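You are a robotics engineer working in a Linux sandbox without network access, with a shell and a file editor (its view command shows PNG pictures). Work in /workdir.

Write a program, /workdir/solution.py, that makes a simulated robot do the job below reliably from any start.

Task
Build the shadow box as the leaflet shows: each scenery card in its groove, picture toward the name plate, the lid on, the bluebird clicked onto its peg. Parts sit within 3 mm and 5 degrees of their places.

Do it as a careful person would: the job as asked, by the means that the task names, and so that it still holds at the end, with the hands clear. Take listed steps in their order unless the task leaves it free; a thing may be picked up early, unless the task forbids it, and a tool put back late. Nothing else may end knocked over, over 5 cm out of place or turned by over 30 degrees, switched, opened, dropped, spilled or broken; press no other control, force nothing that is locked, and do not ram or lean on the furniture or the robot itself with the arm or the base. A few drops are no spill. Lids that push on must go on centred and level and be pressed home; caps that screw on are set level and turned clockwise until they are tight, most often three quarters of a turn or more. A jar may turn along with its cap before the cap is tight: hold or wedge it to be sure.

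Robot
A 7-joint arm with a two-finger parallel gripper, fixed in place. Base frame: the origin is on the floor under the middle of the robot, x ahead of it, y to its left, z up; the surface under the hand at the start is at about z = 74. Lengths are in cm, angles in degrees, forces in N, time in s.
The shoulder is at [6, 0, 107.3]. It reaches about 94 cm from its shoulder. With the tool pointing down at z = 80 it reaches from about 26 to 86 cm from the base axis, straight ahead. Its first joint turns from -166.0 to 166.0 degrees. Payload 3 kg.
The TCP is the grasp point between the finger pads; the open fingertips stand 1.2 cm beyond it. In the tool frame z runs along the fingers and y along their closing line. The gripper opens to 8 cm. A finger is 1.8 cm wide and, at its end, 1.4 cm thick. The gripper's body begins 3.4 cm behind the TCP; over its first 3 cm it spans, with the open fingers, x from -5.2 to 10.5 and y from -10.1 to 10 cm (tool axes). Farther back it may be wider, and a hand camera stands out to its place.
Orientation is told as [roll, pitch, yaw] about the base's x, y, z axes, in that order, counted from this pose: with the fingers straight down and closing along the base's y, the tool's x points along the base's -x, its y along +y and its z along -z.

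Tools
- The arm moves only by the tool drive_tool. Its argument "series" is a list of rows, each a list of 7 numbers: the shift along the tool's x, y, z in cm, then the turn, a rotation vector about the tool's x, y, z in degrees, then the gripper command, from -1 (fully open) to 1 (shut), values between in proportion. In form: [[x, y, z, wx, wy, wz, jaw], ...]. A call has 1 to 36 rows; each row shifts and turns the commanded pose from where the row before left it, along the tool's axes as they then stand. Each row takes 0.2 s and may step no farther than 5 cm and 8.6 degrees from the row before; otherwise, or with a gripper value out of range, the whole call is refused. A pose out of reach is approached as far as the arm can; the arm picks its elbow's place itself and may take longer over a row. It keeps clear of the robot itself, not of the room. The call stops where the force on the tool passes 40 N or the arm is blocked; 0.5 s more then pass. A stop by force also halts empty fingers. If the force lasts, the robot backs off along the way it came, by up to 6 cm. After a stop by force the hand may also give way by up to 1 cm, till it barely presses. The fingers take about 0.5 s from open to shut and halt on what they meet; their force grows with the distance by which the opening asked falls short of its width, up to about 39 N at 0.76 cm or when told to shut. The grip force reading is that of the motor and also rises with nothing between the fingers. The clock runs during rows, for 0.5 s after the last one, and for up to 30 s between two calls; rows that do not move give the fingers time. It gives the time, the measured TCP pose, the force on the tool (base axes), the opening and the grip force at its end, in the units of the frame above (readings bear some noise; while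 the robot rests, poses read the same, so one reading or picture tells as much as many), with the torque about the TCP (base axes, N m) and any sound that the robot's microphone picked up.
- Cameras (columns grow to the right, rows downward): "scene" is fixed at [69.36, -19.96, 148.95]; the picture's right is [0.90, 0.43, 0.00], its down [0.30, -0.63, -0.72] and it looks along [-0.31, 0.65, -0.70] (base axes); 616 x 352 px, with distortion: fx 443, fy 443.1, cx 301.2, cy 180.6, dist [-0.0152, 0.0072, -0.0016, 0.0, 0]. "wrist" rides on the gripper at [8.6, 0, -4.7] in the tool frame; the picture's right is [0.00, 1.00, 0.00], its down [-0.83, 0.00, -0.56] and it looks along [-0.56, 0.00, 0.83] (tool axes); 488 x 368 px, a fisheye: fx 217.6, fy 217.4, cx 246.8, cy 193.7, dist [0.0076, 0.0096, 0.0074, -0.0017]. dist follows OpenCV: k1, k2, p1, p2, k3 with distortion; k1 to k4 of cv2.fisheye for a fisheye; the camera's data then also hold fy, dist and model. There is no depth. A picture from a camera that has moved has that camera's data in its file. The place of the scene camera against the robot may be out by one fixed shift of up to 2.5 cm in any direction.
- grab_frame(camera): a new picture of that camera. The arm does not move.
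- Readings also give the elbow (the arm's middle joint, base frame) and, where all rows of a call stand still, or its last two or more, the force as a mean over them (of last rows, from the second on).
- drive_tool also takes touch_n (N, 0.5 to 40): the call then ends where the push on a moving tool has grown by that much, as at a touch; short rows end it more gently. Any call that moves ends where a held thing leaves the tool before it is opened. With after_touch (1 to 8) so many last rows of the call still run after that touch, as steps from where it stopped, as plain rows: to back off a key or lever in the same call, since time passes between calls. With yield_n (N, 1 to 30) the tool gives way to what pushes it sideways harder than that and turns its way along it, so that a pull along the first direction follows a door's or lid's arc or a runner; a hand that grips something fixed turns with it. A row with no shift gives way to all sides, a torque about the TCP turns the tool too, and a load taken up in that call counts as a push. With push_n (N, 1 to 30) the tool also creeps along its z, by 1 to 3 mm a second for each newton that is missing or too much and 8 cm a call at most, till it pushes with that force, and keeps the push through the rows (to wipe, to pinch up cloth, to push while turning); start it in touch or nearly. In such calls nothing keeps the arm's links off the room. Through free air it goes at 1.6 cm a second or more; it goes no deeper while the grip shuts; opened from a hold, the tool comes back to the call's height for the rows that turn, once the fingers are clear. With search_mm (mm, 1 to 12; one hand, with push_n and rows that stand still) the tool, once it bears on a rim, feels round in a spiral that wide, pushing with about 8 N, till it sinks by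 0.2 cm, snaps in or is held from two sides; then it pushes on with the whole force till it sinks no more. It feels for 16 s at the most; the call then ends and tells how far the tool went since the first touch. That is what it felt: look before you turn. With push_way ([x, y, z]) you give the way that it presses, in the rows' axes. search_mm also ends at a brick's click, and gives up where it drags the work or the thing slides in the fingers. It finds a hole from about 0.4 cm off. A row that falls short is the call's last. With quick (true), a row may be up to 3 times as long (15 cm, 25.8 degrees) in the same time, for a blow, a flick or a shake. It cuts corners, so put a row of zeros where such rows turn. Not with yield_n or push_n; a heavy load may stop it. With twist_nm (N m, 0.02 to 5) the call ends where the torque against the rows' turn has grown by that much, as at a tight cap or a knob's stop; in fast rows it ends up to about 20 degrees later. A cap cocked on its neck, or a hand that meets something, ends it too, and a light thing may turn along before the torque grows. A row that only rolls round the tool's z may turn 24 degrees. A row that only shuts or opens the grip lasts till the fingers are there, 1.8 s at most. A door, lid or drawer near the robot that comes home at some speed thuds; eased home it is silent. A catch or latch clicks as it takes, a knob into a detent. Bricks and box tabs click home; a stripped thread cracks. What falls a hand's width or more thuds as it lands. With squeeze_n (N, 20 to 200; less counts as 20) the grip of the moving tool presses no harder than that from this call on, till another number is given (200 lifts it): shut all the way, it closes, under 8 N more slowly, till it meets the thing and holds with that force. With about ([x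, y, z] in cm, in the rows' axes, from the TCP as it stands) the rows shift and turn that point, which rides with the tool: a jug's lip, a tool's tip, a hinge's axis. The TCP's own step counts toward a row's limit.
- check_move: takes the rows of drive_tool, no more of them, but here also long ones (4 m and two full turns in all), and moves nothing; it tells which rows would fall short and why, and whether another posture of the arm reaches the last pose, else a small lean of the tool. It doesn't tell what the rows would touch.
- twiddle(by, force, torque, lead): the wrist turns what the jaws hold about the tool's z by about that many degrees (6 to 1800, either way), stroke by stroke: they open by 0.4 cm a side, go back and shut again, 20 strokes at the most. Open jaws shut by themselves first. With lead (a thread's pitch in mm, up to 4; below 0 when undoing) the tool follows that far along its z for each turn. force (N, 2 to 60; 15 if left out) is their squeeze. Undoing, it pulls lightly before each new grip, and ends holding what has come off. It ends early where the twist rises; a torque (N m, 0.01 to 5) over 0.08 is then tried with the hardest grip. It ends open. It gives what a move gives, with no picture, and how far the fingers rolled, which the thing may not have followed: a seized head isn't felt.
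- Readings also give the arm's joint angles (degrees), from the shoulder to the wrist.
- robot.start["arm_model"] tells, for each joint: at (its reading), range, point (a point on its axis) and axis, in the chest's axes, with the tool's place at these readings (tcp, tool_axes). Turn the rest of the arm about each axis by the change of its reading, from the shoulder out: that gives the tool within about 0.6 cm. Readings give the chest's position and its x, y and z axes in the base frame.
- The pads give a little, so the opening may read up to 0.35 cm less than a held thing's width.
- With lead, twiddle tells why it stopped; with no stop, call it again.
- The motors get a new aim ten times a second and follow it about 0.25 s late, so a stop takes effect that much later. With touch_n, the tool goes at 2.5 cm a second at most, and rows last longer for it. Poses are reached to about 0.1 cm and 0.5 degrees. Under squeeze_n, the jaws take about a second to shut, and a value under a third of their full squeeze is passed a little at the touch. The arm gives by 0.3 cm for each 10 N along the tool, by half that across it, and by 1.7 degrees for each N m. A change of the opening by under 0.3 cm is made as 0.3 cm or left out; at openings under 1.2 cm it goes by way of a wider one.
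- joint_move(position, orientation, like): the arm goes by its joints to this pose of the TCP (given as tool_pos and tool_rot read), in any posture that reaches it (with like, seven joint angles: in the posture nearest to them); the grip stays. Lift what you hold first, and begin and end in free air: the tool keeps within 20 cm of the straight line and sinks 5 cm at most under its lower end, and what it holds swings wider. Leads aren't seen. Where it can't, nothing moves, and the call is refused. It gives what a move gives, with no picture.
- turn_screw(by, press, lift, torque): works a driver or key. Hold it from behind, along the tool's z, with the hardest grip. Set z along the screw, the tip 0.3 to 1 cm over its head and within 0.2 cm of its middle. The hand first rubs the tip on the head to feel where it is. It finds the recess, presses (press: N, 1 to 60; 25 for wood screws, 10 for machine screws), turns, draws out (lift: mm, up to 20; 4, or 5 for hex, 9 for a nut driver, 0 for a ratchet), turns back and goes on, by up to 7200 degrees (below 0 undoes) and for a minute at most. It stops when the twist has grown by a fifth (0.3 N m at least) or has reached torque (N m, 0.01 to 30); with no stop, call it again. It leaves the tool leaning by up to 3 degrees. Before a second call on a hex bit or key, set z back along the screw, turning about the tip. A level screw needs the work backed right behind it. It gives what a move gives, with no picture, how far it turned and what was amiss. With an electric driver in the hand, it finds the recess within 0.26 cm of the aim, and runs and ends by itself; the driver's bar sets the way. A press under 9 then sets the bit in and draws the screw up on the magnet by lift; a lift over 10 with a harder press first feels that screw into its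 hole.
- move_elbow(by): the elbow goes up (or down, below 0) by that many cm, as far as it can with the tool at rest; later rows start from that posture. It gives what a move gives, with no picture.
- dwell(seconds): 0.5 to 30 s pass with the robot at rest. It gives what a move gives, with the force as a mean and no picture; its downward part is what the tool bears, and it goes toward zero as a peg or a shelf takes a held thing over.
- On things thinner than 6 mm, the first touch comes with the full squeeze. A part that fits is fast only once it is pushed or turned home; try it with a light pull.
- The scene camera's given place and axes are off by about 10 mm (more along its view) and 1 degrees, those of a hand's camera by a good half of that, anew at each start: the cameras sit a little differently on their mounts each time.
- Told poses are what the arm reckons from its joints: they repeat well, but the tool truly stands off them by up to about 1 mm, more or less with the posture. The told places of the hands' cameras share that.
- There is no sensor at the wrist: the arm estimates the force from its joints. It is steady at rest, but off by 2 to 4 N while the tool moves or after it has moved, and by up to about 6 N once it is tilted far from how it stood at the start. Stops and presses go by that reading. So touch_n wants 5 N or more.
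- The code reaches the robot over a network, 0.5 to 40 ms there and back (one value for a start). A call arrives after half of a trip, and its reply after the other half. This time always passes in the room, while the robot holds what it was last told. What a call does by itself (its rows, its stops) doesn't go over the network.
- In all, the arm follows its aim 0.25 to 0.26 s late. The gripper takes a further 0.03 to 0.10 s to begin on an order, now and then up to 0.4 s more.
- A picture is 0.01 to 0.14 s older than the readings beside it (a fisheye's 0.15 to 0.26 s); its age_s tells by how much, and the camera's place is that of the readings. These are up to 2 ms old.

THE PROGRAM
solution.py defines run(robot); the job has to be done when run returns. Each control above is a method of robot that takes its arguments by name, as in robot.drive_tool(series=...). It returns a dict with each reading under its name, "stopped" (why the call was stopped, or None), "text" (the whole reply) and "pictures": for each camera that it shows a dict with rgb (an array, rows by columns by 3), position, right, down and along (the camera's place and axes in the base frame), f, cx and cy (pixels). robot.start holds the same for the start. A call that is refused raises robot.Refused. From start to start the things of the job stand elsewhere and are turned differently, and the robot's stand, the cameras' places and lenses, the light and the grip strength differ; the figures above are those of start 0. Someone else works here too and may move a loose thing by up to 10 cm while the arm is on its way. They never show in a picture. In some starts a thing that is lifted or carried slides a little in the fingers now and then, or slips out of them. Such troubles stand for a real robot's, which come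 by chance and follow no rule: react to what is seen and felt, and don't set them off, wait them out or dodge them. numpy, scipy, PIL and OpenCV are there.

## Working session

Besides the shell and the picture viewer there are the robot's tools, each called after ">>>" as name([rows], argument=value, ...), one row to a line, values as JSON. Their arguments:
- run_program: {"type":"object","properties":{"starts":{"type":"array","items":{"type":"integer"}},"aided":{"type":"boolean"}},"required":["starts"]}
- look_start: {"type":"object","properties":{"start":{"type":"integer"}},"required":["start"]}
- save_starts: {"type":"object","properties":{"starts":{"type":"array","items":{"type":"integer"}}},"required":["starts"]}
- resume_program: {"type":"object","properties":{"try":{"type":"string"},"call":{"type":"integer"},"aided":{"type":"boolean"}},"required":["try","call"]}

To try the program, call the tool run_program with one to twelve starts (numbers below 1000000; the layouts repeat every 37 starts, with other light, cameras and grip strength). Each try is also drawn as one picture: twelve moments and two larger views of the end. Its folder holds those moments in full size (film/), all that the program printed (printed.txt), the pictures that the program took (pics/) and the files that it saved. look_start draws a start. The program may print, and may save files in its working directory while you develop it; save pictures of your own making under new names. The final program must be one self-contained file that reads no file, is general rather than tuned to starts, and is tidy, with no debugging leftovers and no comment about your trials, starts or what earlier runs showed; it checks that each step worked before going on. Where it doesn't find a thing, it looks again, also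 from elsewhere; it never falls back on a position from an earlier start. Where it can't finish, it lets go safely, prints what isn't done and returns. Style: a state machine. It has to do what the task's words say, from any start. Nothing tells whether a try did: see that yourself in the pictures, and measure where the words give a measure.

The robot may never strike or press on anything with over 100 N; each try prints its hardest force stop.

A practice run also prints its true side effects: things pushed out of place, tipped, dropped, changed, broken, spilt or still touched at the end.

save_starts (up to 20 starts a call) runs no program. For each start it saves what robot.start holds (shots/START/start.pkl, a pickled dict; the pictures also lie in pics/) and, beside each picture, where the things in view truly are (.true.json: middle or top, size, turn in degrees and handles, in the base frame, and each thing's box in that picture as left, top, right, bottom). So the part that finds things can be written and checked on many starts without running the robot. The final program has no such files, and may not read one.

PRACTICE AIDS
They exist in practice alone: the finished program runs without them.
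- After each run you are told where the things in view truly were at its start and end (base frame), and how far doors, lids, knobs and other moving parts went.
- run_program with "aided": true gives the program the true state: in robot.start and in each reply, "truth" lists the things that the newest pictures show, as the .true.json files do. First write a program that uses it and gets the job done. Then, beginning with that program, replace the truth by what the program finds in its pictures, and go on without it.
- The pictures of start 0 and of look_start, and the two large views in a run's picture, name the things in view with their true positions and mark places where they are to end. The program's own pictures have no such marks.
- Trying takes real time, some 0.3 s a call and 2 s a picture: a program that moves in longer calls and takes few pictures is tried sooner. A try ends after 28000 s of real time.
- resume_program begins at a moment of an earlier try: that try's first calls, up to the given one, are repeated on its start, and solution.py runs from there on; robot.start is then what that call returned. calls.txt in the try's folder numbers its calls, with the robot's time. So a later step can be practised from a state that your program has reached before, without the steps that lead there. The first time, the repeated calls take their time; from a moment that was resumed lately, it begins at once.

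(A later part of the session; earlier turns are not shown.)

```bash
cd /workdir; cat src/10_geom.py src/20_view.py src/30_shape.py src/40_kit.py
```

```text
from collections import Counter, namedtuple
from functools import lru_cache
from itertools import product

import cv2
import numpy as np
from scipy.optimize import least_squares, linear_sum_assignment
from scipy.spatial.transform import Rotation

# ---------------------------------------------------------------- geometry (cm, degrees)

UP = np.array([0.0, 0.0, 1.0])
DOWN = np.diag([-1.0, 1.0, -1.0])  # the tool's axes at roll = pitch = yaw = 0


def rotation(vector):
    return Rotation.from_rotvec(np.asarray(vector, float), degrees=True).as_matrix()


def rotation_vector(matrix):
    return Rotation.from_matrix(matrix).as_rotvec(degrees=True)


def pose(place=(0, 0, 0), axes=np.eye(3)):
    out = np.eye(4)
    out[:3, :3], out[:3, 3] = axes, place
    return out


def shift(x=0.0, y=0.0, z=0.0):
    return pose((x, y, z))


def turn(x=0.0, y=0.0, z=0.0):
    return pose(axes=rotation((x, y, z)))


def flat(x, y, z, yaw):
    return shift(x, y, z) @ turn(z=yaw)


def nudge(six):
    return pose(six[:3], rotation(six[3:]))


def inverse(T):
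    return pose(-T[:3, :3].T @ T[:3, 3], T[:3, :3].T)


def apply(T, points):
    return np.asarray(points, float) @ T[:3, :3].T + T[:3, 3]


def difference(A, B):
    """Pose B seen from pose A, as a shift and a rotation vector."""
    D = inverse(A) @ B
    return np.r_[D[:3, 3], rotation_vector(D[:3, :3])]


def yaw_of(T):
    return np.degrees(np.arctan2(T[1, 0], T[0, 0]))


def lean_of(T):
    return np.degrees(np.arccos(np.clip(T[2, 2], -1, 1)))


def upright(T):
    return flat(*T[:3, 3], yaw_of(T))


def wrap(angle):
    return (angle + 180) % 360 - 180


def norm(v):
    return float(np.linalg.norm(v))


def unit(v):
    return np.asarray(v) / norm(v)


def grid(xs, ys, zs):
    return np.stack(np.meshgrid(xs, ys, zs), -1).reshape(-1, 3)


FLIP = pose(axes=DOWN)


# ---------------------------------------------------------------- cameras


class View:
    """One picture, with its lens and the told pose of its camera."""

    def __init__(self, picture, gains=1.0):
        axes = np.array([picture["right"], picture["down"], picture["along"]], float).T
        self.told = pose(picture["position"], Rotation.from_matrix(axes).as_matrix())
        self.focal = np.array([picture["f"], picture.get("fy", picture["f"])], float)
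        self.centre = np.array([picture["cx"], picture["cy"]], float)
        self.dist = np.array(picture.get("dist", np.zeros(5)), float)
        self.fisheye = picture.get("model") == "fisheye"
        self.rgb = np.asarray(picture["rgb"])[:, :, :3].astype(np.float32) * np.float32(gains)
        self.mount = np.eye(4)  # the true camera as seen from the told one
        self.screens = []  # (solids, pose) of what rides with the camera and hides things

    @property
    def camera(self):
        return self.told @ self.mount

    def lens(self, local):
        """Pixels of points given in the camera's axes."""
        x, y, z = local[..., 0], local[..., 1], local[..., 2]
        k = self.dist
        if self.fisheye:
            r = np.maximum(np.hypot(x, y), 1e-9)
            t = np.minimum(np.arctan2(r, z), 1.5)
            s = t * t
            scale = t * (1 + s * (k[0] + s * (k[1] + s * (k[2] + s * k[3])))) / r
            a, b = x * scale, y * scale
        else:
            z = np.maximum(z, 1e-3)
            x, y = np.clip(x / z, -3, 3), np.clip(y / z, -3, 3)
            s = x * x + y * y
            scale = 1 + s * (k[0] + s * (k[1] + s * k[4]))
            a = x * scale + 2 * k[2] * x * y + k[3] * (s + 2 * x * x)
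            b = y * scale + k[2] * (s + 2 * y * y) + 2 * k[3] * x * y
        return np.stack([a, b], -1) * self.focal + self.centre

    @property
    def eye(self):
        return self.camera[:3, 3]

    def pixels(self, points):
        return self.lens(apply(inverse(self.camera), points))

    def rays(self, pixels):
        """Unit directions, in the base frame, of the rays through these pixels."""
        pixels = np.asarray(pixels, float)
        aim = (pixels - self.centre) / self.focal
        guess = aim.copy()
        for _ in range(8):
            if self.fisheye:
                t = np.maximum(np.linalg.norm(guess, axis=-1, keepdims=True), 1e-9)
                local = np.concatenate([guess / t * np.sin(t), np.cos(t)], -1)
            else:
                local = np.concatenate([guess, np.ones_like(guess[..., :1])], -1)
            guess = guess + aim - (self.lens(local) - self.centre) / self.focal
        local /= np.linalg.norm(local, axis=-1, keepdims=True)
        return local @ self.camera[:3, :3].T

    def on_level(self, pixels, z):
        rays, eye = self.rays(pixels), self.eye
        return eye + rays * ((z - eye[2]) / np.minimum(rays[..., 2], -1e-3))[..., None]

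    def shows(self, points, screens=()):
        """Which of the points lie in the picture with nothing known in front of them."""
        local = apply(inverse(self.camera), points.reshape(-1, 3))
        u, v = self.lens(local).T
        rows, columns = self.rgb.shape[:2]
        ok = (u > 3) & (u < columns - 4) & (v > 3) & (v < rows - 4)
        ok &= local[:, 2] > 0.47 * np.linalg.norm(local, axis=1)
        for solids, place in [*self.screens, *screens]:
            back = inverse(place)
            ok[ok] = ~hidden(solids, apply(back, self.eye), apply(back, points.reshape(-1, 3)[ok]))
        return ok.reshape(points.shape[:-1])

    def sample(self, pixels, image=None):
        image = self.rgb if image is None else image
        spots = np.asarray(pixels, np.float32).reshape(-1, 2)
        count = len(spots)
        spots = np.pad(spots, ((0, 512 - count % 512), (0, 0))).reshape(-1, 512, 2)
        values = cv2.remap(image, spots, None, cv2.INTER_LINEAR, borderMode=cv2.BORDER_REPLICATE)
        return values.reshape(-1, *image.shape[2:])[:count].reshape(*np.shape(pixels)[:-1], *image.shape[2:])



def tint(rgb):
    """Colour as two log ratios and a lightly weighted brightness, so that shade counts little."""
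    r, g, b = np.moveaxis(np.log(np.asarray(rgb, np.float32) + 12), -1, 0)
    return np.stack([r - g, b - g, 0.1 * (r + g + b)], -1)


def unlikeness(rgb, colour):
    return np.linalg.norm(tint(rgb) - tint(colour), axis=-1)


# ---------------------------------------------------------------- shapes


class Solid:
    """A convex prism: a polygon drawn out along one axis."""

    def __init__(self, polygon, axis, low, high, colour=(0, 0, 0)):
        polygon = np.asarray(polygon, float)
        n = len(polygon)
        self.colour = colour
        self.corners = np.vstack([np.insert(polygon, axis, level, axis=1) for level in (low, high)])
        step = np.roll(polygon, -1, 0) - polygon
        outward = np.c_[step[:, 1], -step[:, 0]] / np.linalg.norm(step, axis=1)[:, None]
        outward *= np.sign(np.sum(outward * (polygon - polygon.mean(0)), 1))[:, None]
        self.normals = np.vstack([np.insert(outward, axis, 0, axis=1), -np.eye(3)[axis], np.eye(3)[axis]])
        self.offsets = np.r_[np.sum(outward * polygon, 1), -low, high]
        i, j = np.arange(n), (np.arange(n) + 1) % n
        self.edges = np.r_[np.c_[i, j], np.c_[i + n, j + n], np.c_[j, j + n]]
        self.faces = np.r_[np.c_[i, 0 * i + n], np.c_[i, 0 * i + n + 1], np.c_[i, j]]
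        self.colours = np.tile(np.array(colour, float), (n + 2, 1))

    def coat(self, direction, colour):
        """Gives the face that looks in this direction a colour of its own."""
        self.colours[self.normals @ direction > 0.99] = colour
        return self

    def span(self, eye, offsets):
        """Where the lines eye + t * offsets enter and leave the solid, and the face of entry."""
        slope = self.normals @ offsets.T
        slope[np.abs(slope) < 1e-9] = 1e-9
        t = (self.offsets - self.normals @ eye)[:, None] / slope
        entries = np.where(slope < 0, t, -np.inf)
        return entries.max(0), np.where(slope > 0, t, np.inf).min(0), entries.argmax(0)


def box(x, y, z, colour=(0, 0, 0)):
    x, y, z = sorted(x), sorted(y), sorted(z)
    return Solid([(x[0], y[0]), (x[1], y[0]), (x[1], y[1]), (x[0], y[1])], 2, z[0], z[1], colour)


def cylinder(radius, low, high, colour, sides):
    angles = np.linspace(0, 2 * np.pi, sides, endpoint=False)
    return Solid(radius * np.c_[np.cos(angles), np.sin(angles)], 2, low, high, colour)


def corners_of(solids):
    return np.vstack([solid.corners for solid in solids])


def hidden(solids, eye, points, slack=0.03):
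    """Which of the points lie behind or in one of the solids, seen from the eye."""
    offsets = points - eye
    length = np.linalg.norm(offsets, axis=-1)
    out = np.zeros(length.shape, bool)
    for solid in solids:
        enter, leave, _ = solid.span(eye, offsets)
        out |= (np.minimum(leave, 1) - np.maximum(enter, 0)) * length > slack
    return out


def gap(first, first_place, second, second_place):
    """How far apart two sets of solids are at the least, up to 10 cm (below zero where they overlap)."""
    least, between = 10.0, inverse(second_place) @ first_place
    for a in first:
        corners, normals = apply(between, a.corners), a.normals @ between[:3, :3].T
        for b in second:
            if np.max((corners @ b.normals.T).min(0) - b.offsets) < least:
                axes = np.vstack([normals, -b.normals, np.cross(normals[:, None], b.normals).reshape(-1, 3)])
                lengths = np.linalg.norm(axes, axis=1)
                axes = (axes[lengths > 0.01] / lengths[lengths > 0.01, None]).T
                least = min(least, np.max((b.corners @ axes).min(0) - (corners @ axes).max(0)))
    return least


def paint(solids, eye, rays, up):
    """The colour that each ray should meet (NaN where it misses), lit from above."""
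    depth, colours = np.full(len(rays), np.inf), np.full((len(rays), 3), np.nan)
    for solid in solids:
        enter, leave, face = solid.span(eye, rays)
        hit = (enter > 0) & (enter < leave) & (enter < depth - 1e-6)
        lit = solid.colours * (0.65 + 0.35 * (solid.normals @ up))[:, None]
        depth[hit], colours[hit] = enter[hit], lit[face[hit]]
    return colours


class Shape:
    """A thing made of solids, with spots along its edges to be matched in pictures."""

    def __init__(self, solids, spacing, keep=None):
        self.solids = solids
        self.cover = []  # solids that ride with the thing and only hide parts of it
        starts = np.vstack([s.corners[s.edges[:, 0]] for s in solids])
        steps = np.vstack([s.corners[s.edges[:, 1]] for s in solids]) - starts
        sides = np.vstack([s.normals[s.faces] for s in solids])
        lengths = np.linalg.norm(steps, axis=1)
        counts = np.maximum(1, np.round(lengths / spacing)).astype(int)
        edge = np.repeat(np.arange(len(starts)), counts)
        along = np.concatenate([(np.arange(n) + 0.5) / n for n in counts])
        self.spots = starts[edge] + steps[edge] * along[:, None]
        self.tangents = (steps / lengths[:, None])[edge]
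        self.sides = sides[edge]
        self.sharp = np.sum(self.sides[:, 0] * self.sides[:, 1], 1) < 0.85
        self.usable = np.ones(len(edge), bool) if keep is None else keep(self.spots)
        owner = np.repeat(np.arange(len(solids)), [len(s.edges) for s in solids])[edge]
        self.usable &= ~self.seams(owner)

    def seams(self, owner):
        """Spots where two solids of one colour join flush, so that no edge shows."""
        out = np.zeros(len(owner), bool)
        colours = np.array([str(s.colour) for s in self.solids])[owner]
        for index, solid in enumerate(self.solids):
            level = self.spots @ solid.normals.T - solid.offsets
            flush = (np.abs(level) < 1e-3) & (np.max(self.sides @ solid.normals.T, 1) > 0.999)
            beyond = self.spots + 0.02 * self.sides.sum(1)
            near = (level.max(1) < 1e-3) & (np.sum(beyond @ solid.normals.T - solid.offsets > 0, 1) <= 1)
            out |= near & flush.any(1) & (owner != index) & (colours == str(solid.colour))
        return out

    def visible(self, eye):
        """Indices of the spots that show as edges from the eye (in the shape's axes)."""
        facing = np.einsum("nij,nj->ni", self.sides, eye - self.spots) > 0
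        index = np.flatnonzero(self.usable & facing.any(1) & (self.sharp | ~facing.all(1)))
        return index[~hidden(self.solids + self.cover, eye, self.spots[index])]


# ---------------------------------------------------------------- the kit and the hand

# The leaflet's order, from the back groove to the one at the name plate.
CARDS = ("blue", "purple", "teal", "green", "brown", "yellow", "red")
CARD_COLOURS = {
    "blue": (70, 125, 175), "purple": (105, 60, 145), "teal": (20, 110, 110), "green": (70, 130, 35),
    "brown": (110, 60, 35), "yellow": (200, 165, 35), "red": (160, 35, 35),
}
CARD_BACK, CARD_BACK_LIT = (150, 138, 122), (195, 190, 178)
MAT, TABLE, WOOD, WALNUT = (100, 112, 120), (220, 192, 135), (195, 160, 105), (115, 78, 58)
CREAM, BRASS, SHADOW = (205, 200, 180), (205, 185, 100), (48, 38, 24)
BIRD_BLUE, BIRD_WING, BIRD_BREAST = (70, 120, 185), (50, 78, 145), (215, 115, 50)

BOARD_LENGTH, BOARD_WIDTH, BOARD_THICKNESS = 84.0, 31.0, 0.9
TABLE_LEVEL = 74.0
STANDS = [(-34.5, y) for y in (10.5, 3.5, -3.5)] + [(-18.5, y) for y in (10.5, 3.5, -3.5, -10.5)]
CARD_WIDTH, CARD_HEIGHT, CARD_THICKNESS = 13.0, 10.0, 0.2
CARD_STILE, CARD_RAIL = 1.0, 1.3  # the widths of a card's borders: beside its window, and over and under it
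CARD_MIDDLE = np.array([0, 0, CARD_HEIGHT / 2])
FRAME_HEIGHT, FRAME_FLOOR = 11.7, 1.55
GROOVES = 2.4 * (3 - np.arange(7))
LID_SKIRT, LID_TOP, LID_BLOCK, LID_PEG = 0.8, 1.2, 3.4, 4.4
LID_SEAT = FRAME_HEIGHT - LID_SKIRT
BIRD_HEIGHT, BIRD_THICKNESS, BIRD_TIPS = 3.65, 1.4, 3.0


def board_solids():
    """Origin in the middle of the top; the card stands are at the -x end."""
    x, y = BOARD_LENGTH / 2, BOARD_WIDTH / 2
    solids = [box((-x, x), (-y, y), (-BOARD_THICKNESS, 0), MAT)]
    for x, y in STANDS:
        solids += [box((x - 4.55, x + 4.55), (y + s * 0.15, y + s * 1.22), (0, 1.6), WOOD) for s in (-1, 1)]
    return solids


@lru_cache(maxsize=None)
def card_solid(colour, y=0.0, z=0.0):
    """Origin in the middle of the lower edge; the picture faces -y."""
    x, half = CARD_WIDTH / 2, CARD_THICKNESS / 2
    return box((-x, x), (y - half, y + half), (z, z + CARD_HEIGHT), CARD_COLOURS[colour]).coat((0, 1, 0), CARD_BACK)


# What stands in each card's window, roughly, as convex outlines in x and z.
SCENERY = {
    "blue": [[(-5.5, 1.3), (-5.5, 8.7), (5.5, 8.7), (5.5, 1.3)]],
    "purple": [[(-5.5, 1.3), (-5.5, 5.6), (-3.6, 6.5), (-0.8, 4.6), (-0.8, 1.3)],
               [(-0.8, 1.3), (-0.8, 4.6), (2.2, 5.8), (5.5, 4.6), (5.5, 1.3)]],
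    "teal": [[(-5.5, 1.3), (-5.5, 3.2), (5.5, 3.2), (5.5, 1.3)], [(-5.1, 3.2), (-4.3, 6.0), (-3.5, 3.2)],
             [(1.8, 3.2), (2.6, 6.4), (3.3, 3.2)], [(3.3, 3.2), (4.5, 7.9), (5.5, 3.2)]],
    "green": [[(-5.5, 1.3), (-5.5, 3.1), (-2.0, 2.8), (1.0, 1.9), (1.0, 1.3)], [(1.0, 1.3), (1.0, 1.9), (5.5, 2.5), (5.5, 1.3)]],
    "brown": [[(-5.5, 4.8), (-5.5, 6.2), (-3.5, 7.3), (-0.8, 7.4), (0.5, 6.2), (0.3, 4.6)]],
    "yellow": [[(-4.4, 1.3), (-4.4, 3.8), (-3.0, 3.8), (-3.0, 1.3)], [(1.9, 1.3), (1.9, 3.6), (4.8, 4.4), (4.8, 1.3)]],
    "red": [[(-5.5, 8.1), (-5.5, 8.7), (5.5, 8.7), (5.5, 8.1)],
            [(-5.5, 6.8), (-5.5, 8.1), (-4.0, 8.1)], [(5.5, 6.8), (5.5, 8.1), (4.0, 8.1)]],
}


def pierced_card(colour):
    """The card as its four borders and its scenery."""
    half, x = CARD_THICKNESS / 2, CARD_WIDTH / 2
    spans = [((-x, x), (0, CARD_RAIL)), ((-x, x), (CARD_HEIGHT - CARD_RAIL, CARD_HEIGHT))]
    spans += [((s * (x - CARD_STILE), s * x), (CARD_RAIL, CARD_HEIGHT - CARD_RAIL)) for s in (-1, 1)]
    solids = [box(across, (-half, half), up, CARD_COLOURS[colour]) for across, up in spans]
    solids += [Solid(outline, 1, -half, half, CARD_COLOURS[colour]) for outline in SCENERY[colour]]
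    return [solid.coat((0, 1, 0), CARD_BACK) for solid in solids]


def on_card_border(spots):
    return (np.abs(spots[:, 0]) > CARD_WIDTH / 2 - CARD_STILE - 0.01) | (np.abs(spots[:, 2] - 5) > 5 - CARD_RAIL - 0.01)


def frame_solids():
    """Origin in the middle of the foot; the name plate is at -y."""
    top, floor, end = FRAME_HEIGHT, FRAME_FLOOR, 8.6
    solids = [
        box((-6.65, 6.65), (-end, end), (0, floor), (150, 145, 130)),
        box((-6.0, 6.0), (-10.4, -end), (0, 1.2), WALNUT),
        box((-3.8, 3.8), (-10.15, -8.9), (0.1, 1.22), BRASS),
    ]

    def flank(groove, side):
        return [(groove + side * 0.44, top), (groove + side * 0.15, top - 0.44), (groove + side * 0.15, floor)]

    fronts = [flank(g, 1) for g in GROOVES] + [[(-end, top), (-end, floor)]]
    backs = [[(end, top), (end, floor)]] + [flank(g, -1) for g in GROOVES]
    for s in (-1, 1):
        solids.append(box((s * 6.65, s * 7.6), (-end, end), (0, top), CREAM).coat((-s, 0, 0), SHADOW))
        for front, back in zip(fronts, backs):
            rib = Solid(front + back[::-1], 0, *sorted((s * 5.96, s * 6.65)), WOOD)
            rib.colours[(np.abs(rib.normals[:, 1]) > 0.99) & (rib.offsets < end - 0.1)] = SHADOW
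            solids.append(rib)
    return solids


def lid_solids():
    """Origin in the middle of the skirt's lower rim; the middle bar runs along y."""
    z = (LID_SKIRT, LID_TOP)
    solids = [
        box((-0.9, 0.9), (-7.82, 7.82), z, WALNUT),
        box((-1.1, 1.1), (-2.4, 2.4), (LID_TOP, LID_BLOCK), WOOD),
        cylinder(0.27, LID_BLOCK, LID_PEG - 0.05, WOOD, 12),
    ]
    for s in (-1, 1):
        solids += [
            box((s * 6.22, s * 8.2), (-9.2, 9.2), z, WALNUT),
            box((-6.22, 6.22), (s * 7.82, s * 9.2), z, WALNUT),
            box((s * 7.8, s * 8.2), (-9.2, 9.2), (0, LID_SKIRT), WALNUT),
            box((-7.8, 7.8), (s * 8.8, s * 9.2), (0, LID_SKIRT), WALNUT),
        ]
    return solids


BIRD_OUTLINE = [
    [(-2.48, 2.93), (-2.42, 3.22), (-2.25, 3.33), (-2.02, 3.25), (-1.15, 2.74), (-1.45, 2.33), (-2.3, 2.73)],
    [(-1.45, 2.33), (-1.15, 2.74), (0.2, 2.76), (1.7, 2.58), (1.58, 2.24), (1.4, 1.83), (1.15, 1.48),
     (0.8, 1.22), (-0.4, 1.2), (-0.8, 1.4), (-1.1, 1.68)],
    [(0.2, 2.76), (0.65, 3.43), (0.95, 3.65), (1.3, 3.69), (1.55, 3.58), (1.85, 3.25), (1.85, 2.8), (1.7, 2.58)],
    [(1.85, 3.25), (2.4, 3.0), (1.85, 2.8)],
]
BIRD_PATCHES = [
    (BIRD_WING, [(-1.38, 2.38), (-1.08, 2.7), (0.2, 2.74), (0.55, 2.55), (-0.55, 2.04), (-1.05, 2.08)]),
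    (BIRD_BREAST, [(0.2, 1.85), (0.38, 2.3), (0.75, 2.55), (1.2, 2.57), (1.58, 2.32), (1.39, 1.84),
                   (1.14, 1.49), (0.79, 1.23), (0.45, 1.22), (0.26, 1.5)]),
]


def bird_solids():
    """Origin at the mouth of the socket; the beak points along x."""
    half = BIRD_THICKNESS / 2
    solids = [cylinder(1.1, 0, 1.2, WOOD, 24)]
    solids += [Solid(outline, 1, -half, half, BIRD_BLUE) for outline in BIRD_OUTLINE]
    for colour, outline in BIRD_PATCHES:
        solids += [Solid(outline, 1, *sorted((s * (half - 0.002), s * (half + 0.002))), colour) for s in (-1, 1)]
    return solids


@lru_cache(maxsize=64)
def finger_solids(width, margin=0.0):
    """The fingers at this opening, in the tool's axes."""
    m, half = margin, width / 2
    return [solid for s in (-1, 1) for solid in (
        box((-0.9 - m, 0.9 + m), (s * (half - m / 2), s * (half + 1.4 + m)), (-1.1 - m, 1.2 + m)),
        box((-1.1 - m, 1.1 + m), (s * (half + 0.6), s * (half + 2.7 + m)), (-3.4, -0.9 + m)))]


def palm_solids(m=0.0):
    return [box((-2.4 - m, 2.4 + m), (-10.2 - m, 10.2 + m), (-12, -3.4 + m)),
            box((-5.2 - m, -2.4), (-2.6 - m, 2.6 + m), (-12, -4.45 + m))]


def whole_hand(width):
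    return finger_solids(width) + PALM + WRIST


PALM = palm_solids()
WRIST = [box((2.4, 10.5), (-2.8, 2.8), (-12, -5.8)), box((2.4, 12.2), (-2.8, 2.8), (-12, -7.5)),
         box((-5.5, 5.5), (-5.5, 5.5), (-28, -10.5))]
CAMERA_PLACE = np.array([8.56, 0.0, -4.77])
MOUNT_LEEWAY = (0.7,) * 6  # how far the camera may sit off its told place, in cm and degrees
SIGHT_LINE = rotation((0, -20, 0))[:, 2]  # a direction well inside the wrist picture

# Coarse stand-ins, for keeping clear of things.
FRAME_BULK = [box((-7.6, 7.6), (-8.6, 8.6), (0, FRAME_HEIGHT)), box((-6, 6), (-10.4, -8.6), (0, 1.3))]
FRAME_SHELL = [box((s * 5.96, s * 7.6), (-8.6, 8.6), (0, FRAME_HEIGHT)) for s in (-1, 1)]
FRAME_SHELL.append(box((-6, 6), (-10.4, 8.6), (0, FRAME_FLOOR)))
LID_BULK = [box((-8.2, 8.2), (-9.2, 9.2), (0, LID_TOP)), box((-1.1, 1.1), (-2.4, 2.4), (0, LID_PEG))]
BIRD_BULK = [box((-2.5, 2.4), (-1.1, 1.1), (0, BIRD_HEIGHT))]
STAND_BULK = [box((x - 4.55, x + 4.55), (y - 1.22, y + 1.22), (0, 1.6)) for x, y in STANDS]
GROUND = [board_solids()[0], box((-80, 80), (-50, 50), (-5, -BOARD_THICKNESS))]
# Round the board: where the leaflet leans back behind it, and whatever may be beyond its ends.
KEEP_OUT = [Solid([(19, -1), (38, 26), (50, 26), (50, -1)], 0, -36, 36),
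            box((54, 80), (-20, 50), (-1, 7)), box((-120, -51), (-90, 50), (-1, 60))]

BOARD = Shape(board_solids(), 0.8, lambda p: (np.abs(p[:, 2]) < 0.01) | (p[:, 2] > 1.5))
FRAME = Shape(frame_solids(), 0.35, lambda p: p[:, 2] > 0.05)
ROUGH_FRAME = Shape(FRAME.solids, 1.0, lambda p: p[:, 2] > 0.05)
LID = Shape(lid_solids(), 0.3, lambda p: p[:, 2] > LID_TOP - 0.2)
BIRD = Shape(bird_solids(), 0.15)
ROUGH_BIRD = Shape(BIRD.solids, 0.4)
CARD_SHAPES = {c: Shape([card_solid(c)], 0.2, lambda p: p[:, 2] > 2.0) for c in CARDS}
WHOLE_CARD_SHAPES = {c: Shape(pierced_card(c), 0.3, on_card_border) for c in CARDS}
HELD_CARD_SHAPES = {c: Shape([card_solid(c)], 0.2, lambda p: np.abs(p[:, 0]) > 2) for c in CARDS}
```

```bash
cd /workdir; cat src/50_match.py src/60_arm.py
```

```text
# ---------------------------------------------------------------- matching shapes to pictures

Sighting = namedtuple("Sighting", "pose score count")
Edges = namedtuple("Edges", "spots pixels normals weights expected")


def match_edges(view, shape, place, reach, screens):
    """For each edge spot in sight, the likeliest picture edge within reach pixels across it."""
    eye = apply(inverse(place), view.eye)
    index = shape.visible(eye)
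    index = index[view.shows(apply(place, shape.spots[index]), screens)]
    spots = shape.spots[index]
    pixels = view.pixels(apply(place, spots))
    along = view.pixels(apply(place, spots + 0.02 * shape.tangents[index])) - pixels
    along /= np.linalg.norm(along, axis=1, keepdims=True) + 1e-9
    across = np.c_[-along[:, 1], along[:, 0]]
    before, after = (paint(shape.solids, eye, view.rays(pixels + d * across) @ place[:3, :3], place[2, :3])
                     for d in (-0.7, 0.7))
    outline = np.isnan(before[:, 0]) != np.isnan(after[:, 0])
    change = np.nan_to_num(after - before)
    useful = outline | (np.linalg.norm(change, axis=1) > 20)
    spots, pixels, along, across, before, after, outline, change = (
        a[useful] for a in (spots, pixels, along, across, before, after, outline, change))

    steps = np.arange(-reach - 2, reach + 2.01, 0.5)
    line = pixels[:, None] + across[:, None] * steps[:, None]
    profile = sum(view.sample(line + d * along[:, None]) for d in (-1, 0, 1)) / 3
    slope = profile[:, 4:-2] - profile[:, 2:-4]
    change /= np.linalg.norm(change, axis=1, keepdims=True) + 1e-9
    strength = np.where(outline[:, None], np.linalg.norm(slope, axis=-1), np.einsum("nsc,nc->ns", slope, change))
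    # On an outline the background is unknown, but the inner side should look more like the thing.
    own = np.nan_to_num(np.fmax(before, after))[:, None]
    likeness = unlikeness(profile[:, 6:], own) - unlikeness(profile[:, :-6], own)
    likeness *= np.where(np.isnan(after[:, :1]), 1, -1)
    belief = np.where(outline[:, None], np.clip(0.7 + 4 * likeness, 0.2, 1), 1)
    steps = steps[3:-3]
    merit = np.minimum(strength, 35) * belief * np.exp(-0.5 * (steps / (0.7 * reach)) ** 2)
    middle = strength[:, 1:-1]
    merit = np.where((middle >= strength[:, :-2]) & (middle > strength[:, 2:]) & (middle > 4), merit[:, 1:-1], 0)
    row, best = np.arange(len(spots)), merit.argmax(1) + 1
    a, b, c = (strength[row, best + d] for d in (-1, 0, 1))
    offset = steps[best] + 0.25 * (a - c) / np.minimum(a - 2 * b + c, -1e-6)
    found = merit.max(1) > 0
    weights = np.minimum(b / 20, 1) * belief[row, best]
    return Edges(spots[found], (pixels + across * offset[:, None])[found], across[found], weights[found], len(spots))


def fit(shape, start, views, leeway, reaches=(5, 3, 2, 2), screens=(), mount_leeway=None):
    """Moves the shape from its start until its edges lie on those of the pictures.

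    leeway holds the spread expected along and about the shape's axes. With mount_leeway the
    camera's seat on the hand is solved for too, and left in the views. The score is the share
    of the expected edges that the pictures bear out.
    """
    spread = np.array([*leeway, *(mount_leeway or ())], float)
    x, mount = np.zeros(len(spread)), views[0].mount

    def placed(x):
        if mount_leeway:
            for view in views:
                view.mount = mount @ nudge(x[6:])
        return start @ nudge(x[:6])

    def misses(x):
        place = placed(x)
        return np.concatenate([np.sum((view.pixels(apply(place, e.spots)) - e.pixels) * e.normals, 1)
                               for view, e in zip(views, edges)])

    for reach in reaches:
        place = placed(x)
        edges = [match_edges(view, shape, place, reach, screens) for view in views]
        weights, miss = np.concatenate([e.weights for e in edges]), misses(x)
        slopes = np.stack([(misses(x + 1e-3 * axis) - miss) / 1e-3 for axis in np.eye(len(x))], 1)
        step = np.zeros(len(x))
        for _ in range(8):
            w = weights / (1 + ((miss + slopes @ step) / max(0.4, reach / 4)) ** 2)
            step = -np.linalg.solve(slopes.T @ (slopes * w[:, None]) + np.diag(spread ** -2.0),
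                                    slopes.T @ (w * miss) + x / spread ** 2)
        x = x + step
    expected = sum(e.expected for e in edges)
    score = np.sum(np.minimum(2 * weights, 1) * (np.abs(misses(x)) < 0.8)) / max(expected, 1)
    return Sighting(placed(x), float(score), expected)


class Plan:
    """A grid of points on a level plane, for looking at pictures as if from straight above."""

    def __init__(self, place, half_length, half_width, cell):
        self.place, self.cell = place, cell
        self.xs, self.ys = np.arange(-half_length, half_length, cell), np.arange(-half_width, half_width, cell)
        x, y = np.meshgrid(self.xs, self.ys)
        self.points = apply(place, np.stack([x, y, 0 * x], -1))

    def picture(self, view, screens=()):
        return view.sample(view.pixels(self.points)), view.shows(self.points, screens)

    def pose_at(self, row, column, yaw):
        return self.place @ flat(self.xs[column], self.ys[row], 0, yaw)


def correlate(image, kernel):
    return cv2.filter2D(np.float32(image), -1, np.float32(kernel), borderType=cv2.BORDER_CONSTANT)


def peaks(scores, plan, yaws, count, apart):
    """The poses of the best scores (by yaw, row and column), each well apart from the others."""
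    scores, out, cells = scores.copy(), [], int(apart / plan.cell)
    for _ in range(count):
        k, row, column = np.unravel_index(scores.argmax(), scores.shape)
        out.append(plan.pose_at(row, column, yaws[k]))
        near = np.abs(wrap(2 * (yaws - yaws[k]))) < 40
        scores[near, max(row - cells, 0):row + cells + 1, max(column - cells, 0):column + cells + 1] = -np.inf
    return out


def search_board(views):
    """Where a board-sized patch is much bluer than the table round it."""
    plan = Plan(shift(30, 0, TABLE_LEVEL + BOARD_THICKNESS), 110, 130, 1.5)
    x, y = np.meshgrid(*[np.arange(-36, 37) * plan.cell] * 2)
    yaws = np.arange(0, 180, 3.0)
    scores = np.zeros((len(yaws), *plan.points.shape[:2]))
    for view in views:
        rgb, seen = plan.picture(view)
        blue = np.log((rgb[..., 2] + 12) / (rgb[..., 0] + 12))
        seen &= rgb.sum(-1) > 60
        for k, yaw in enumerate(np.radians(yaws)):
            outside = np.maximum(np.abs(x * np.cos(yaw) + y * np.sin(yaw)) - BOARD_LENGTH / 2,
                                 np.abs(y * np.cos(yaw) - x * np.sin(yaw)) - BOARD_WIDTH / 2)
            means, shares = [], []
            for band in ((outside < 0) & (outside > -6), (outside > 0) & (outside < 4)):
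                shares.append(correlate(seen, band / band.sum()))
                means.append(correlate(blue * seen, band / band.sum()) / np.maximum(shares[-1], 0.05))
            scores[k] += (means[0] - means[1]) * np.minimum(*shares)
    distance = np.linalg.norm(plan.points[..., :2], axis=-1)
    scores[:, (distance < 35) | (distance > 95)] = -np.inf
    return peaks(scores, plan, yaws, 1, 0)[0]


def search_outline(shape, level, views, area, half_length, half_width, count, screens=()):
    """Likely poses, up to a half turn, of a shape that stands on the area: by its edges at one level."""
    plan = Plan(area @ shift(z=level), half_length + 13, half_width + 13, 0.3)
    field, weight = 0, 1e-6
    for view in views:
        rgb, seen = plan.picture(view, screens)
        slope = cv2.Sobel(rgb, cv2.CV_32F, 1, 0) / 8 + 1j * cv2.Sobel(rgb, cv2.CV_32F, 0, 1) / 8
        doubled = np.sum(slope ** 2, -1)
        trust = seen / np.sum((plan.points - view.eye) ** 2, -1) ** 2 * 1e6
        field, weight = field + trust * doubled / (np.abs(doubled) + 150), weight + trust
    field = [cv2.GaussianBlur(np.float32(part(field / weight)), None, 0.8) for part in (np.real, np.imag)]
    chosen = shape.usable & (np.abs(shape.spots[:, 2] - level) < 0.01)
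    spots, tangents = shape.spots[chosen] @ [1, 1j, 0], shape.tangents[chosen] @ [1, 1j, 0]
    yaws, scores = np.arange(0, 180, 3.0), []
    for spin in np.exp(1j * np.radians(yaws)):
        kernel, cells = np.zeros((91, 91), complex), spots * spin / plan.cell
        np.add.at(kernel, (np.rint(cells.imag).astype(int) + 45, np.rint(cells.real).astype(int) + 45),
                  -(tangents * spin) ** 2)
        scores.append(correlate(field[0], kernel.real) + correlate(field[1], kernel.imag))
    scores = np.array(scores)
    scores[:, np.abs(plan.ys) > half_width] = scores[:, :, np.abs(plan.xs) > half_length] = -np.inf
    return [place @ shift(z=-level) for place in peaks(scores, plan, yaws, count, 2.0)]


def best_of(sightings):
    return max(sightings, key=lambda s: s.score * min(s.count, 60))


def fit_held_card(view, card, colour):
    """The pose of a card in the fingers, which shows edge-on: from that line, and from where the line ends."""
    seen = fit(HELD_CARD_SHAPES[colour], card, [view], (0.01, 0.15, 0.01, 1, 0.01, 1), (4, 3, 2))
    slides = np.arange(-2, 2.01, 0.02)
    corners = grid(np.sign(apply(inverse(card), view.eye)[0]) * CARD_WIDTH / 2 + slides, 0, 0)
    scale = norm(np.diff(view.pixels(apply(seen.pose, corners[100] + grid(0, 0, (0, 0.1)))), axis=0)) / 0.1
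    pixels = view.pixels(apply(seen.pose, corners[:, None] + grid(0, 0, np.arange(-5.5, 6) / scale)))
    across = view.sample(pixels[:, :, None] + grid((-6, -2, -1, 0, 1, 2, 6), 0, 0)[:, :2])
    unlike = unlikeness(across, CARD_COLOURS[colour])
    present = np.clip((np.minimum(unlike[..., 0], unlike[..., -1]) - unlike[..., 1:-1].min(-1)) / 0.15, 0, 1)
    clear = present[:, 7:].mean(1) - present[:, :5].mean(1)
    rough = np.argmax(clear - 0.1 * np.abs(slides))
    middle = across[:, :, 1:-1].mean(2)
    step = np.linalg.norm(middle[:, 6:8].mean(1) - middle[:, 4:6].mean(1), axis=-1)
    slide = slides[np.argmax(step * (np.abs(slides - slides[rough]) < 0.2))]
    return Sighting(seen.pose @ shift(x=slide * (clear[rough] > 0.5)), seen.score, seen.count)


def card_evidence(view, colour, board, screens):
    """A picture of 1 where this card shows and -1 where it does not.

    A card's back is as pale as the frame, the leaflet and the room, so it counts for less in front of those.
    """
    bench = np.min([unlikeness(view.rgb, c) for c in (MAT, TABLE, WOOD, WALNUT)], axis=0)
    front = np.min([unlikeness(view.rgb, np.multiply(CARD_COLOURS[colour], k)) for k in (1, 1.4)], axis=0)
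    front, back = (np.clip(12 * (np.minimum(bench, most) - unlike), -1, 1)
                   for unlike, most in ((front, 0.45), (unlikeness(view.rgb, CARD_BACK_LIT), 0.2)))
    rows, columns = front.shape
    ground = view.on_level(grid(np.arange(0, columns, 3), np.arange(0, rows, 3), 0)[:, :2], board[2, 3])
    plain = view.shows(ground, screens) & np.all(np.abs(apply(inverse(board), ground)[:, :2]) < (50, 19), axis=1)
    plain = cv2.erode(np.uint8(plain).reshape(-1, len(front[0, ::3])), np.ones((3, 3)))
    plain = cv2.resize(plain, (columns, rows), interpolation=cv2.INTER_NEAREST)
    return np.float32(np.maximum(front, np.minimum(back, 0.3 + plain)))


def search_card(colour, views, board, spot, screens):
    """Likely poses of a card that lies or leans anyhow near the spot: random ones, bred for a good match."""
    cell, count, kept, random = 0.5, 3000, 80, np.random.default_rng(len(views))
    span, levels = np.arange(-22, 22, cell), np.arange(-1.5, 15, cell)
    points = grid(span, span, levels) + (*spot[:2], board[2, 3])
    votes = np.mean([view.sample(view.pixels(points), card_evidence(view, colour, board, screens))
                     * view.shows(points, screens) for view in views], axis=0)
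    field = np.pad(votes.reshape(len(span), len(span), -1).transpose(1, 0, 2), 1)
    odds = np.exp(8 * votes.astype(float))

    probes = grid(np.arange(-7, 7.1), 0, np.arange(-0.6, 11, 0.93))
    inside = np.any([np.max(probes @ s.normals.T - s.offsets, 1) < 0 for s in pierced_card(colour)], axis=0)
    weights = np.where(inside, 1 / inside.sum(), -0.6 / (~inside).sum())
    probes -= CARD_MIDDLE

    out = []
    for tilt in (6, 6, 20, 20, 50, 50):
        turns = Rotation.from_rotvec((90 + 180 * random.integers(2, size=(count, 1))) * (1, 0, 0), degrees=True)
        turns = Rotation.from_rotvec(random.uniform(0, 360, (count, 1)) * UP, degrees=True) * turns
        turns = Rotation.from_rotvec(random.normal(0, tilt, (count, 3)) * (1, 1, 0), degrees=True) * turns
        places = points[random.choice(len(points), count, p=odds / odds.sum())]
        places = places - turns.apply(random.choice(probes[inside], count))
        for spread in np.geomspace(1.5, 0.15, 15):
            cells = (probes @ turns.as_matrix().transpose(0, 2, 1) + places[:, None] - points[0]) / cell + 1.5
            cells = np.clip(cells.astype(int), 0, np.array(field.shape) - 1)
            parents = np.tile(np.argsort(-field[tuple(cells.transpose(2, 0, 1))] @ weights)[:kept], 11)
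            noise = random.normal(0, spread, (len(parents), 6))
            noise[:kept] = 0
            places = places[parents] + noise[:, :3]
            turns = Rotation.from_rotvec(10 * noise[:, 3:], degrees=True) * turns[parents]
        out.append(pose(places[0], turns[0].as_matrix()) @ pose(-CARD_MIDDLE))
    return out


def fit_loose_card(colour, starts, views, screens):
    """The best fit from these starts, and from the best of them turned over in each way."""
    def fitted(start):
        return fit(WHOLE_CARD_SHAPES[colour], start, views, (1, 1, 1, 8, 8, 8), (6, 4, 3, 2, 2), screens)

    best = best_of(map(fitted, starts))
    middle = best.pose @ pose(CARD_MIDDLE)
    return best_of([best, *(fitted(middle @ turn(*axis) @ pose(-CARD_MIDDLE)) for axis in 180 * np.eye(3))])


# ---------------------------------------------------------------- the arm


class Setback(Exception):
    """A step did not work as it should."""


class Arm:
    """Moves of the tool. Each is planned from the measured pose, which takes out steady errors."""

    WRIST_BACK, WRIST_ASIDE, STRETCH = 20.7, 8.8, 71.2
    ROLL_MIDDLE, ROLL_PLAY = -45.0, 168.0

    def __init__(self, robot):
        self.robot = robot
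        self.sounds, self.from_camera = [], []
        self.note(robot.start)
        self.jaw = float(np.clip(1 - self.width / 4, -1, 1))
        self.shoulder = np.add(robot.start["chest position"], robot.start["arm_model"]["point"][0])

    def note(self, reading):
        turned = Rotation.from_euler("xyz", reading["tool_rot"], degrees=True).as_matrix()
        self.reading, self.tool, self.width = reading, pose(reading["tool_pos"], turned @ DOWN), reading["width"]
        self.sounds.append(str(reading.get("heard", "")))

    def steady(self, camera):
        """The told pose of the wrist camera bears less noise than the tool's own reading."""
        self.from_camera.append(difference(camera, self.tool))
        self.tool = camera @ nudge(np.mean(self.from_camera, axis=0))

    # ---- reach

    def azimuth(self, point):
        return np.degrees(np.arctan2(point[1] - self.shoulder[1], point[0] - self.shoulder[0]))

    def stretch(self, T):
        """How far the wrist is from the shoulder at this pose of the tool."""
        x, y, z = apply(inverse(T), self.shoulder) + (0, 0, self.WRIST_BACK)
        return np.hypot(np.hypot(x, y) - self.WRIST_ASIDE, z)

    def roll(self, T):
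        """About how far the last joint is from the middle of its range at this pose."""
        x, y, _ = apply(inverse(T), self.shoulder + 20 * UP)
        return wrap(np.degrees(np.arctan2(-y, x)) - self.ROLL_MIDDLE)

    def reaches(self, *poses):
        return all(self.stretch(T) < self.STRETCH and abs(self.roll(T)) < self.ROLL_PLAY for T in poses)

    def manages(self, poses):
        """Asks the robot whether it can follow these poses from where it is."""
        rows = self.rows_through(poses[::-(len(poses) // 36 + 1)][::-1])
        return "every row is in reach" in self.robot.check_move(series=rows)["text"]

    # ---- paths

    def axes_at(self, point, spin, tilt):
        """Tool axes by their spin and their tilt from straight down, as the shoulder faces the point."""
        return rotation((0, 0, self.azimuth(point))) @ rotation(tilt) @ rotation((0, 0, -spin)) @ DOWN

    def spin_and_tilt(self, T):
        """The reverse of axes_at; of the spins a full turn apart, the one that the last joint allows."""
        local = rotation((0, 0, -self.azimuth(T[:3, 3]))) @ T[:3, :3] @ DOWN
        _, _, z, w = Rotation.from_matrix(local).as_quat()
        joint = self.reading["joint angles"][6] if T is self.tool else self.ROLL_MIDDLE + self.roll(T)
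        spin = joint + wrap(-2 * np.degrees(np.arctan2(z, w)) - joint)
        return np.r_[spin, rotation_vector(local @ rotation((0, 0, spin)))]

    def route(self, start, target, clearance, hull):
        """Up until the hull's points (in tool axes) are over the clearance, across, and down to the target."""
        first, last = (np.r_[T[:3, 3], self.spin_and_tilt(T)] for T in (start, target))
        count = int(max(norm((last - first)[:3]) / 3.5, norm((last - first)[3:]) / 7)) + 2
        across = [pose(s[:3], self.axes_at(s[:3], s[3], s[4:])) for s in np.linspace(first, last, count)]
        level = clearance - min((hull @ T[2, :3]).min() for T in across)
        for T, height in zip(across, np.linspace(max(first[2], level), max(last[2], level), count)):
            T[2, 3] = height
        return self.lines(start, [*across, target])

    @staticmethod
    def lines(start, targets, step=3.8, swing=8.2):
        """Poses a row apart on the straight lines from the start through the targets."""
        poses = [start]
        for target in targets:
            begin = poses[-1]
            way, spin = target[:3, 3] - begin[:3, 3], difference(begin, target)[3:]
            count = int(np.ceil(max(norm(way) / step, norm(spin) / swing) - 1e-6))
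            poses += [pose(begin[:3, 3] + way * t / count, begin[:3, :3] @ rotation(spin * t / count))
                      for t in range(1, count + 1)]
        return poses[1:] or [start]

    def slid(self, target, point=(0, 0, 0)):
        """The present orientation, placed so that a point (in tool axes) is where the target would put it."""
        return pose(apply(target, point) - apply(self.tool, point)) @ self.tool

    def gaze(self, point, distance, spin=0.0, sideways=0.0, outward=0.0):
        """A tool pose in reach from which the wrist camera sees the point."""
        for more in range(0, 45, 5):
            axes = self.axes_at(point, spin, (sideways, -outward - more, 0))
            T = pose(point - axes @ (CAMERA_PLACE + distance * SIGHT_LINE), axes)
            if self.stretch(T) < self.STRETCH - 2.5:
                break
        return T

    # ---- moves

    def still(self, count):
        return [[0.0] * 6 + [self.jaw]] * count

    def rows_through(self, poses):
        return [[*map(float, difference(a, b)), self.jaw] for a, b in zip([self.tool, *poses], poses)]

    def drive(self, rows, **options):
        """Sends the rows; tells whether a touch that was asked for ended them."""
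        for first in range(0, len(rows), 36):
            self.note(self.robot.drive_tool(series=rows[first:first + 36], **options))
            stopped = self.reading["stopped"]
            if stopped and "as much as was asked" in stopped:
                return True
            if stopped or "out of reach" in self.reading["text"]:
                raise Setback(stopped or "a pose is out of reach")
        return False

    def follow(self, poses):
        self.drive(self.rows_through(poses) + self.still(2))
        miss = difference(poses[-1], self.tool)
        if norm(miss[:3]) > 1.5 or norm(miss[3:]) > 4:
            raise Setback("the arm fell short of its aim")

    def move(self, *targets, step=3.8):
        self.follow(self.lines(self.tool, targets, step))

    def rise(self, height):
        """Gently for the first stretch, where the fingers or their load are still among things."""
        gentle = self.lines(self.tool, [shift(z=min(height, 2)) @ self.tool], 0.7)
        self.follow(gentle + self.lines(gentle[-1], [shift(z=height) @ self.tool], 2.5))

    def feel(self, *targets, force=8.0, step=0.5):
        """Goes straight to the targets unless something is in the way; tells whether something is.

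        The force is only an estimate, so a touch counts when it comes twice at one place.
        """
        before = None
        for _ in range(4):
            if not self.drive(self.rows_through(self.lines(self.tool, targets, step)), touch_n=force):
                return False
            if before is not None and norm(difference(before, self.tool)[:3]) < 0.25:
                break
            before, targets = self.tool, targets[-1:]
        return True

    def press(self, force):
        """Presses straight down with about this force."""
        below = shift(z=-0.8 - 0.04 * force) @ self.tool
        self.drive(self.rows_through(self.lines(self.tool, [below], 0.12)), touch_n=force)

    def seek(self, millimetres):
        """Feels round for the opening under the load, and eases off again."""
        down = [float(v) for v in -self.tool[2, :3]]
        self.note(self.robot.drive_tool(series=self.still(10), push_n=9, search_mm=millimetres, push_way=down))
        self.drive(self.rows_through([shift(z=0.25) @ self.tool]) + self.still(2))

    def grip(self, opening, squeeze=200):
        self.jaw = float(1 - opening / 4)
        self.drive(self.still(5 if squeeze > 40 else 7), squeeze_n=squeeze)
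```

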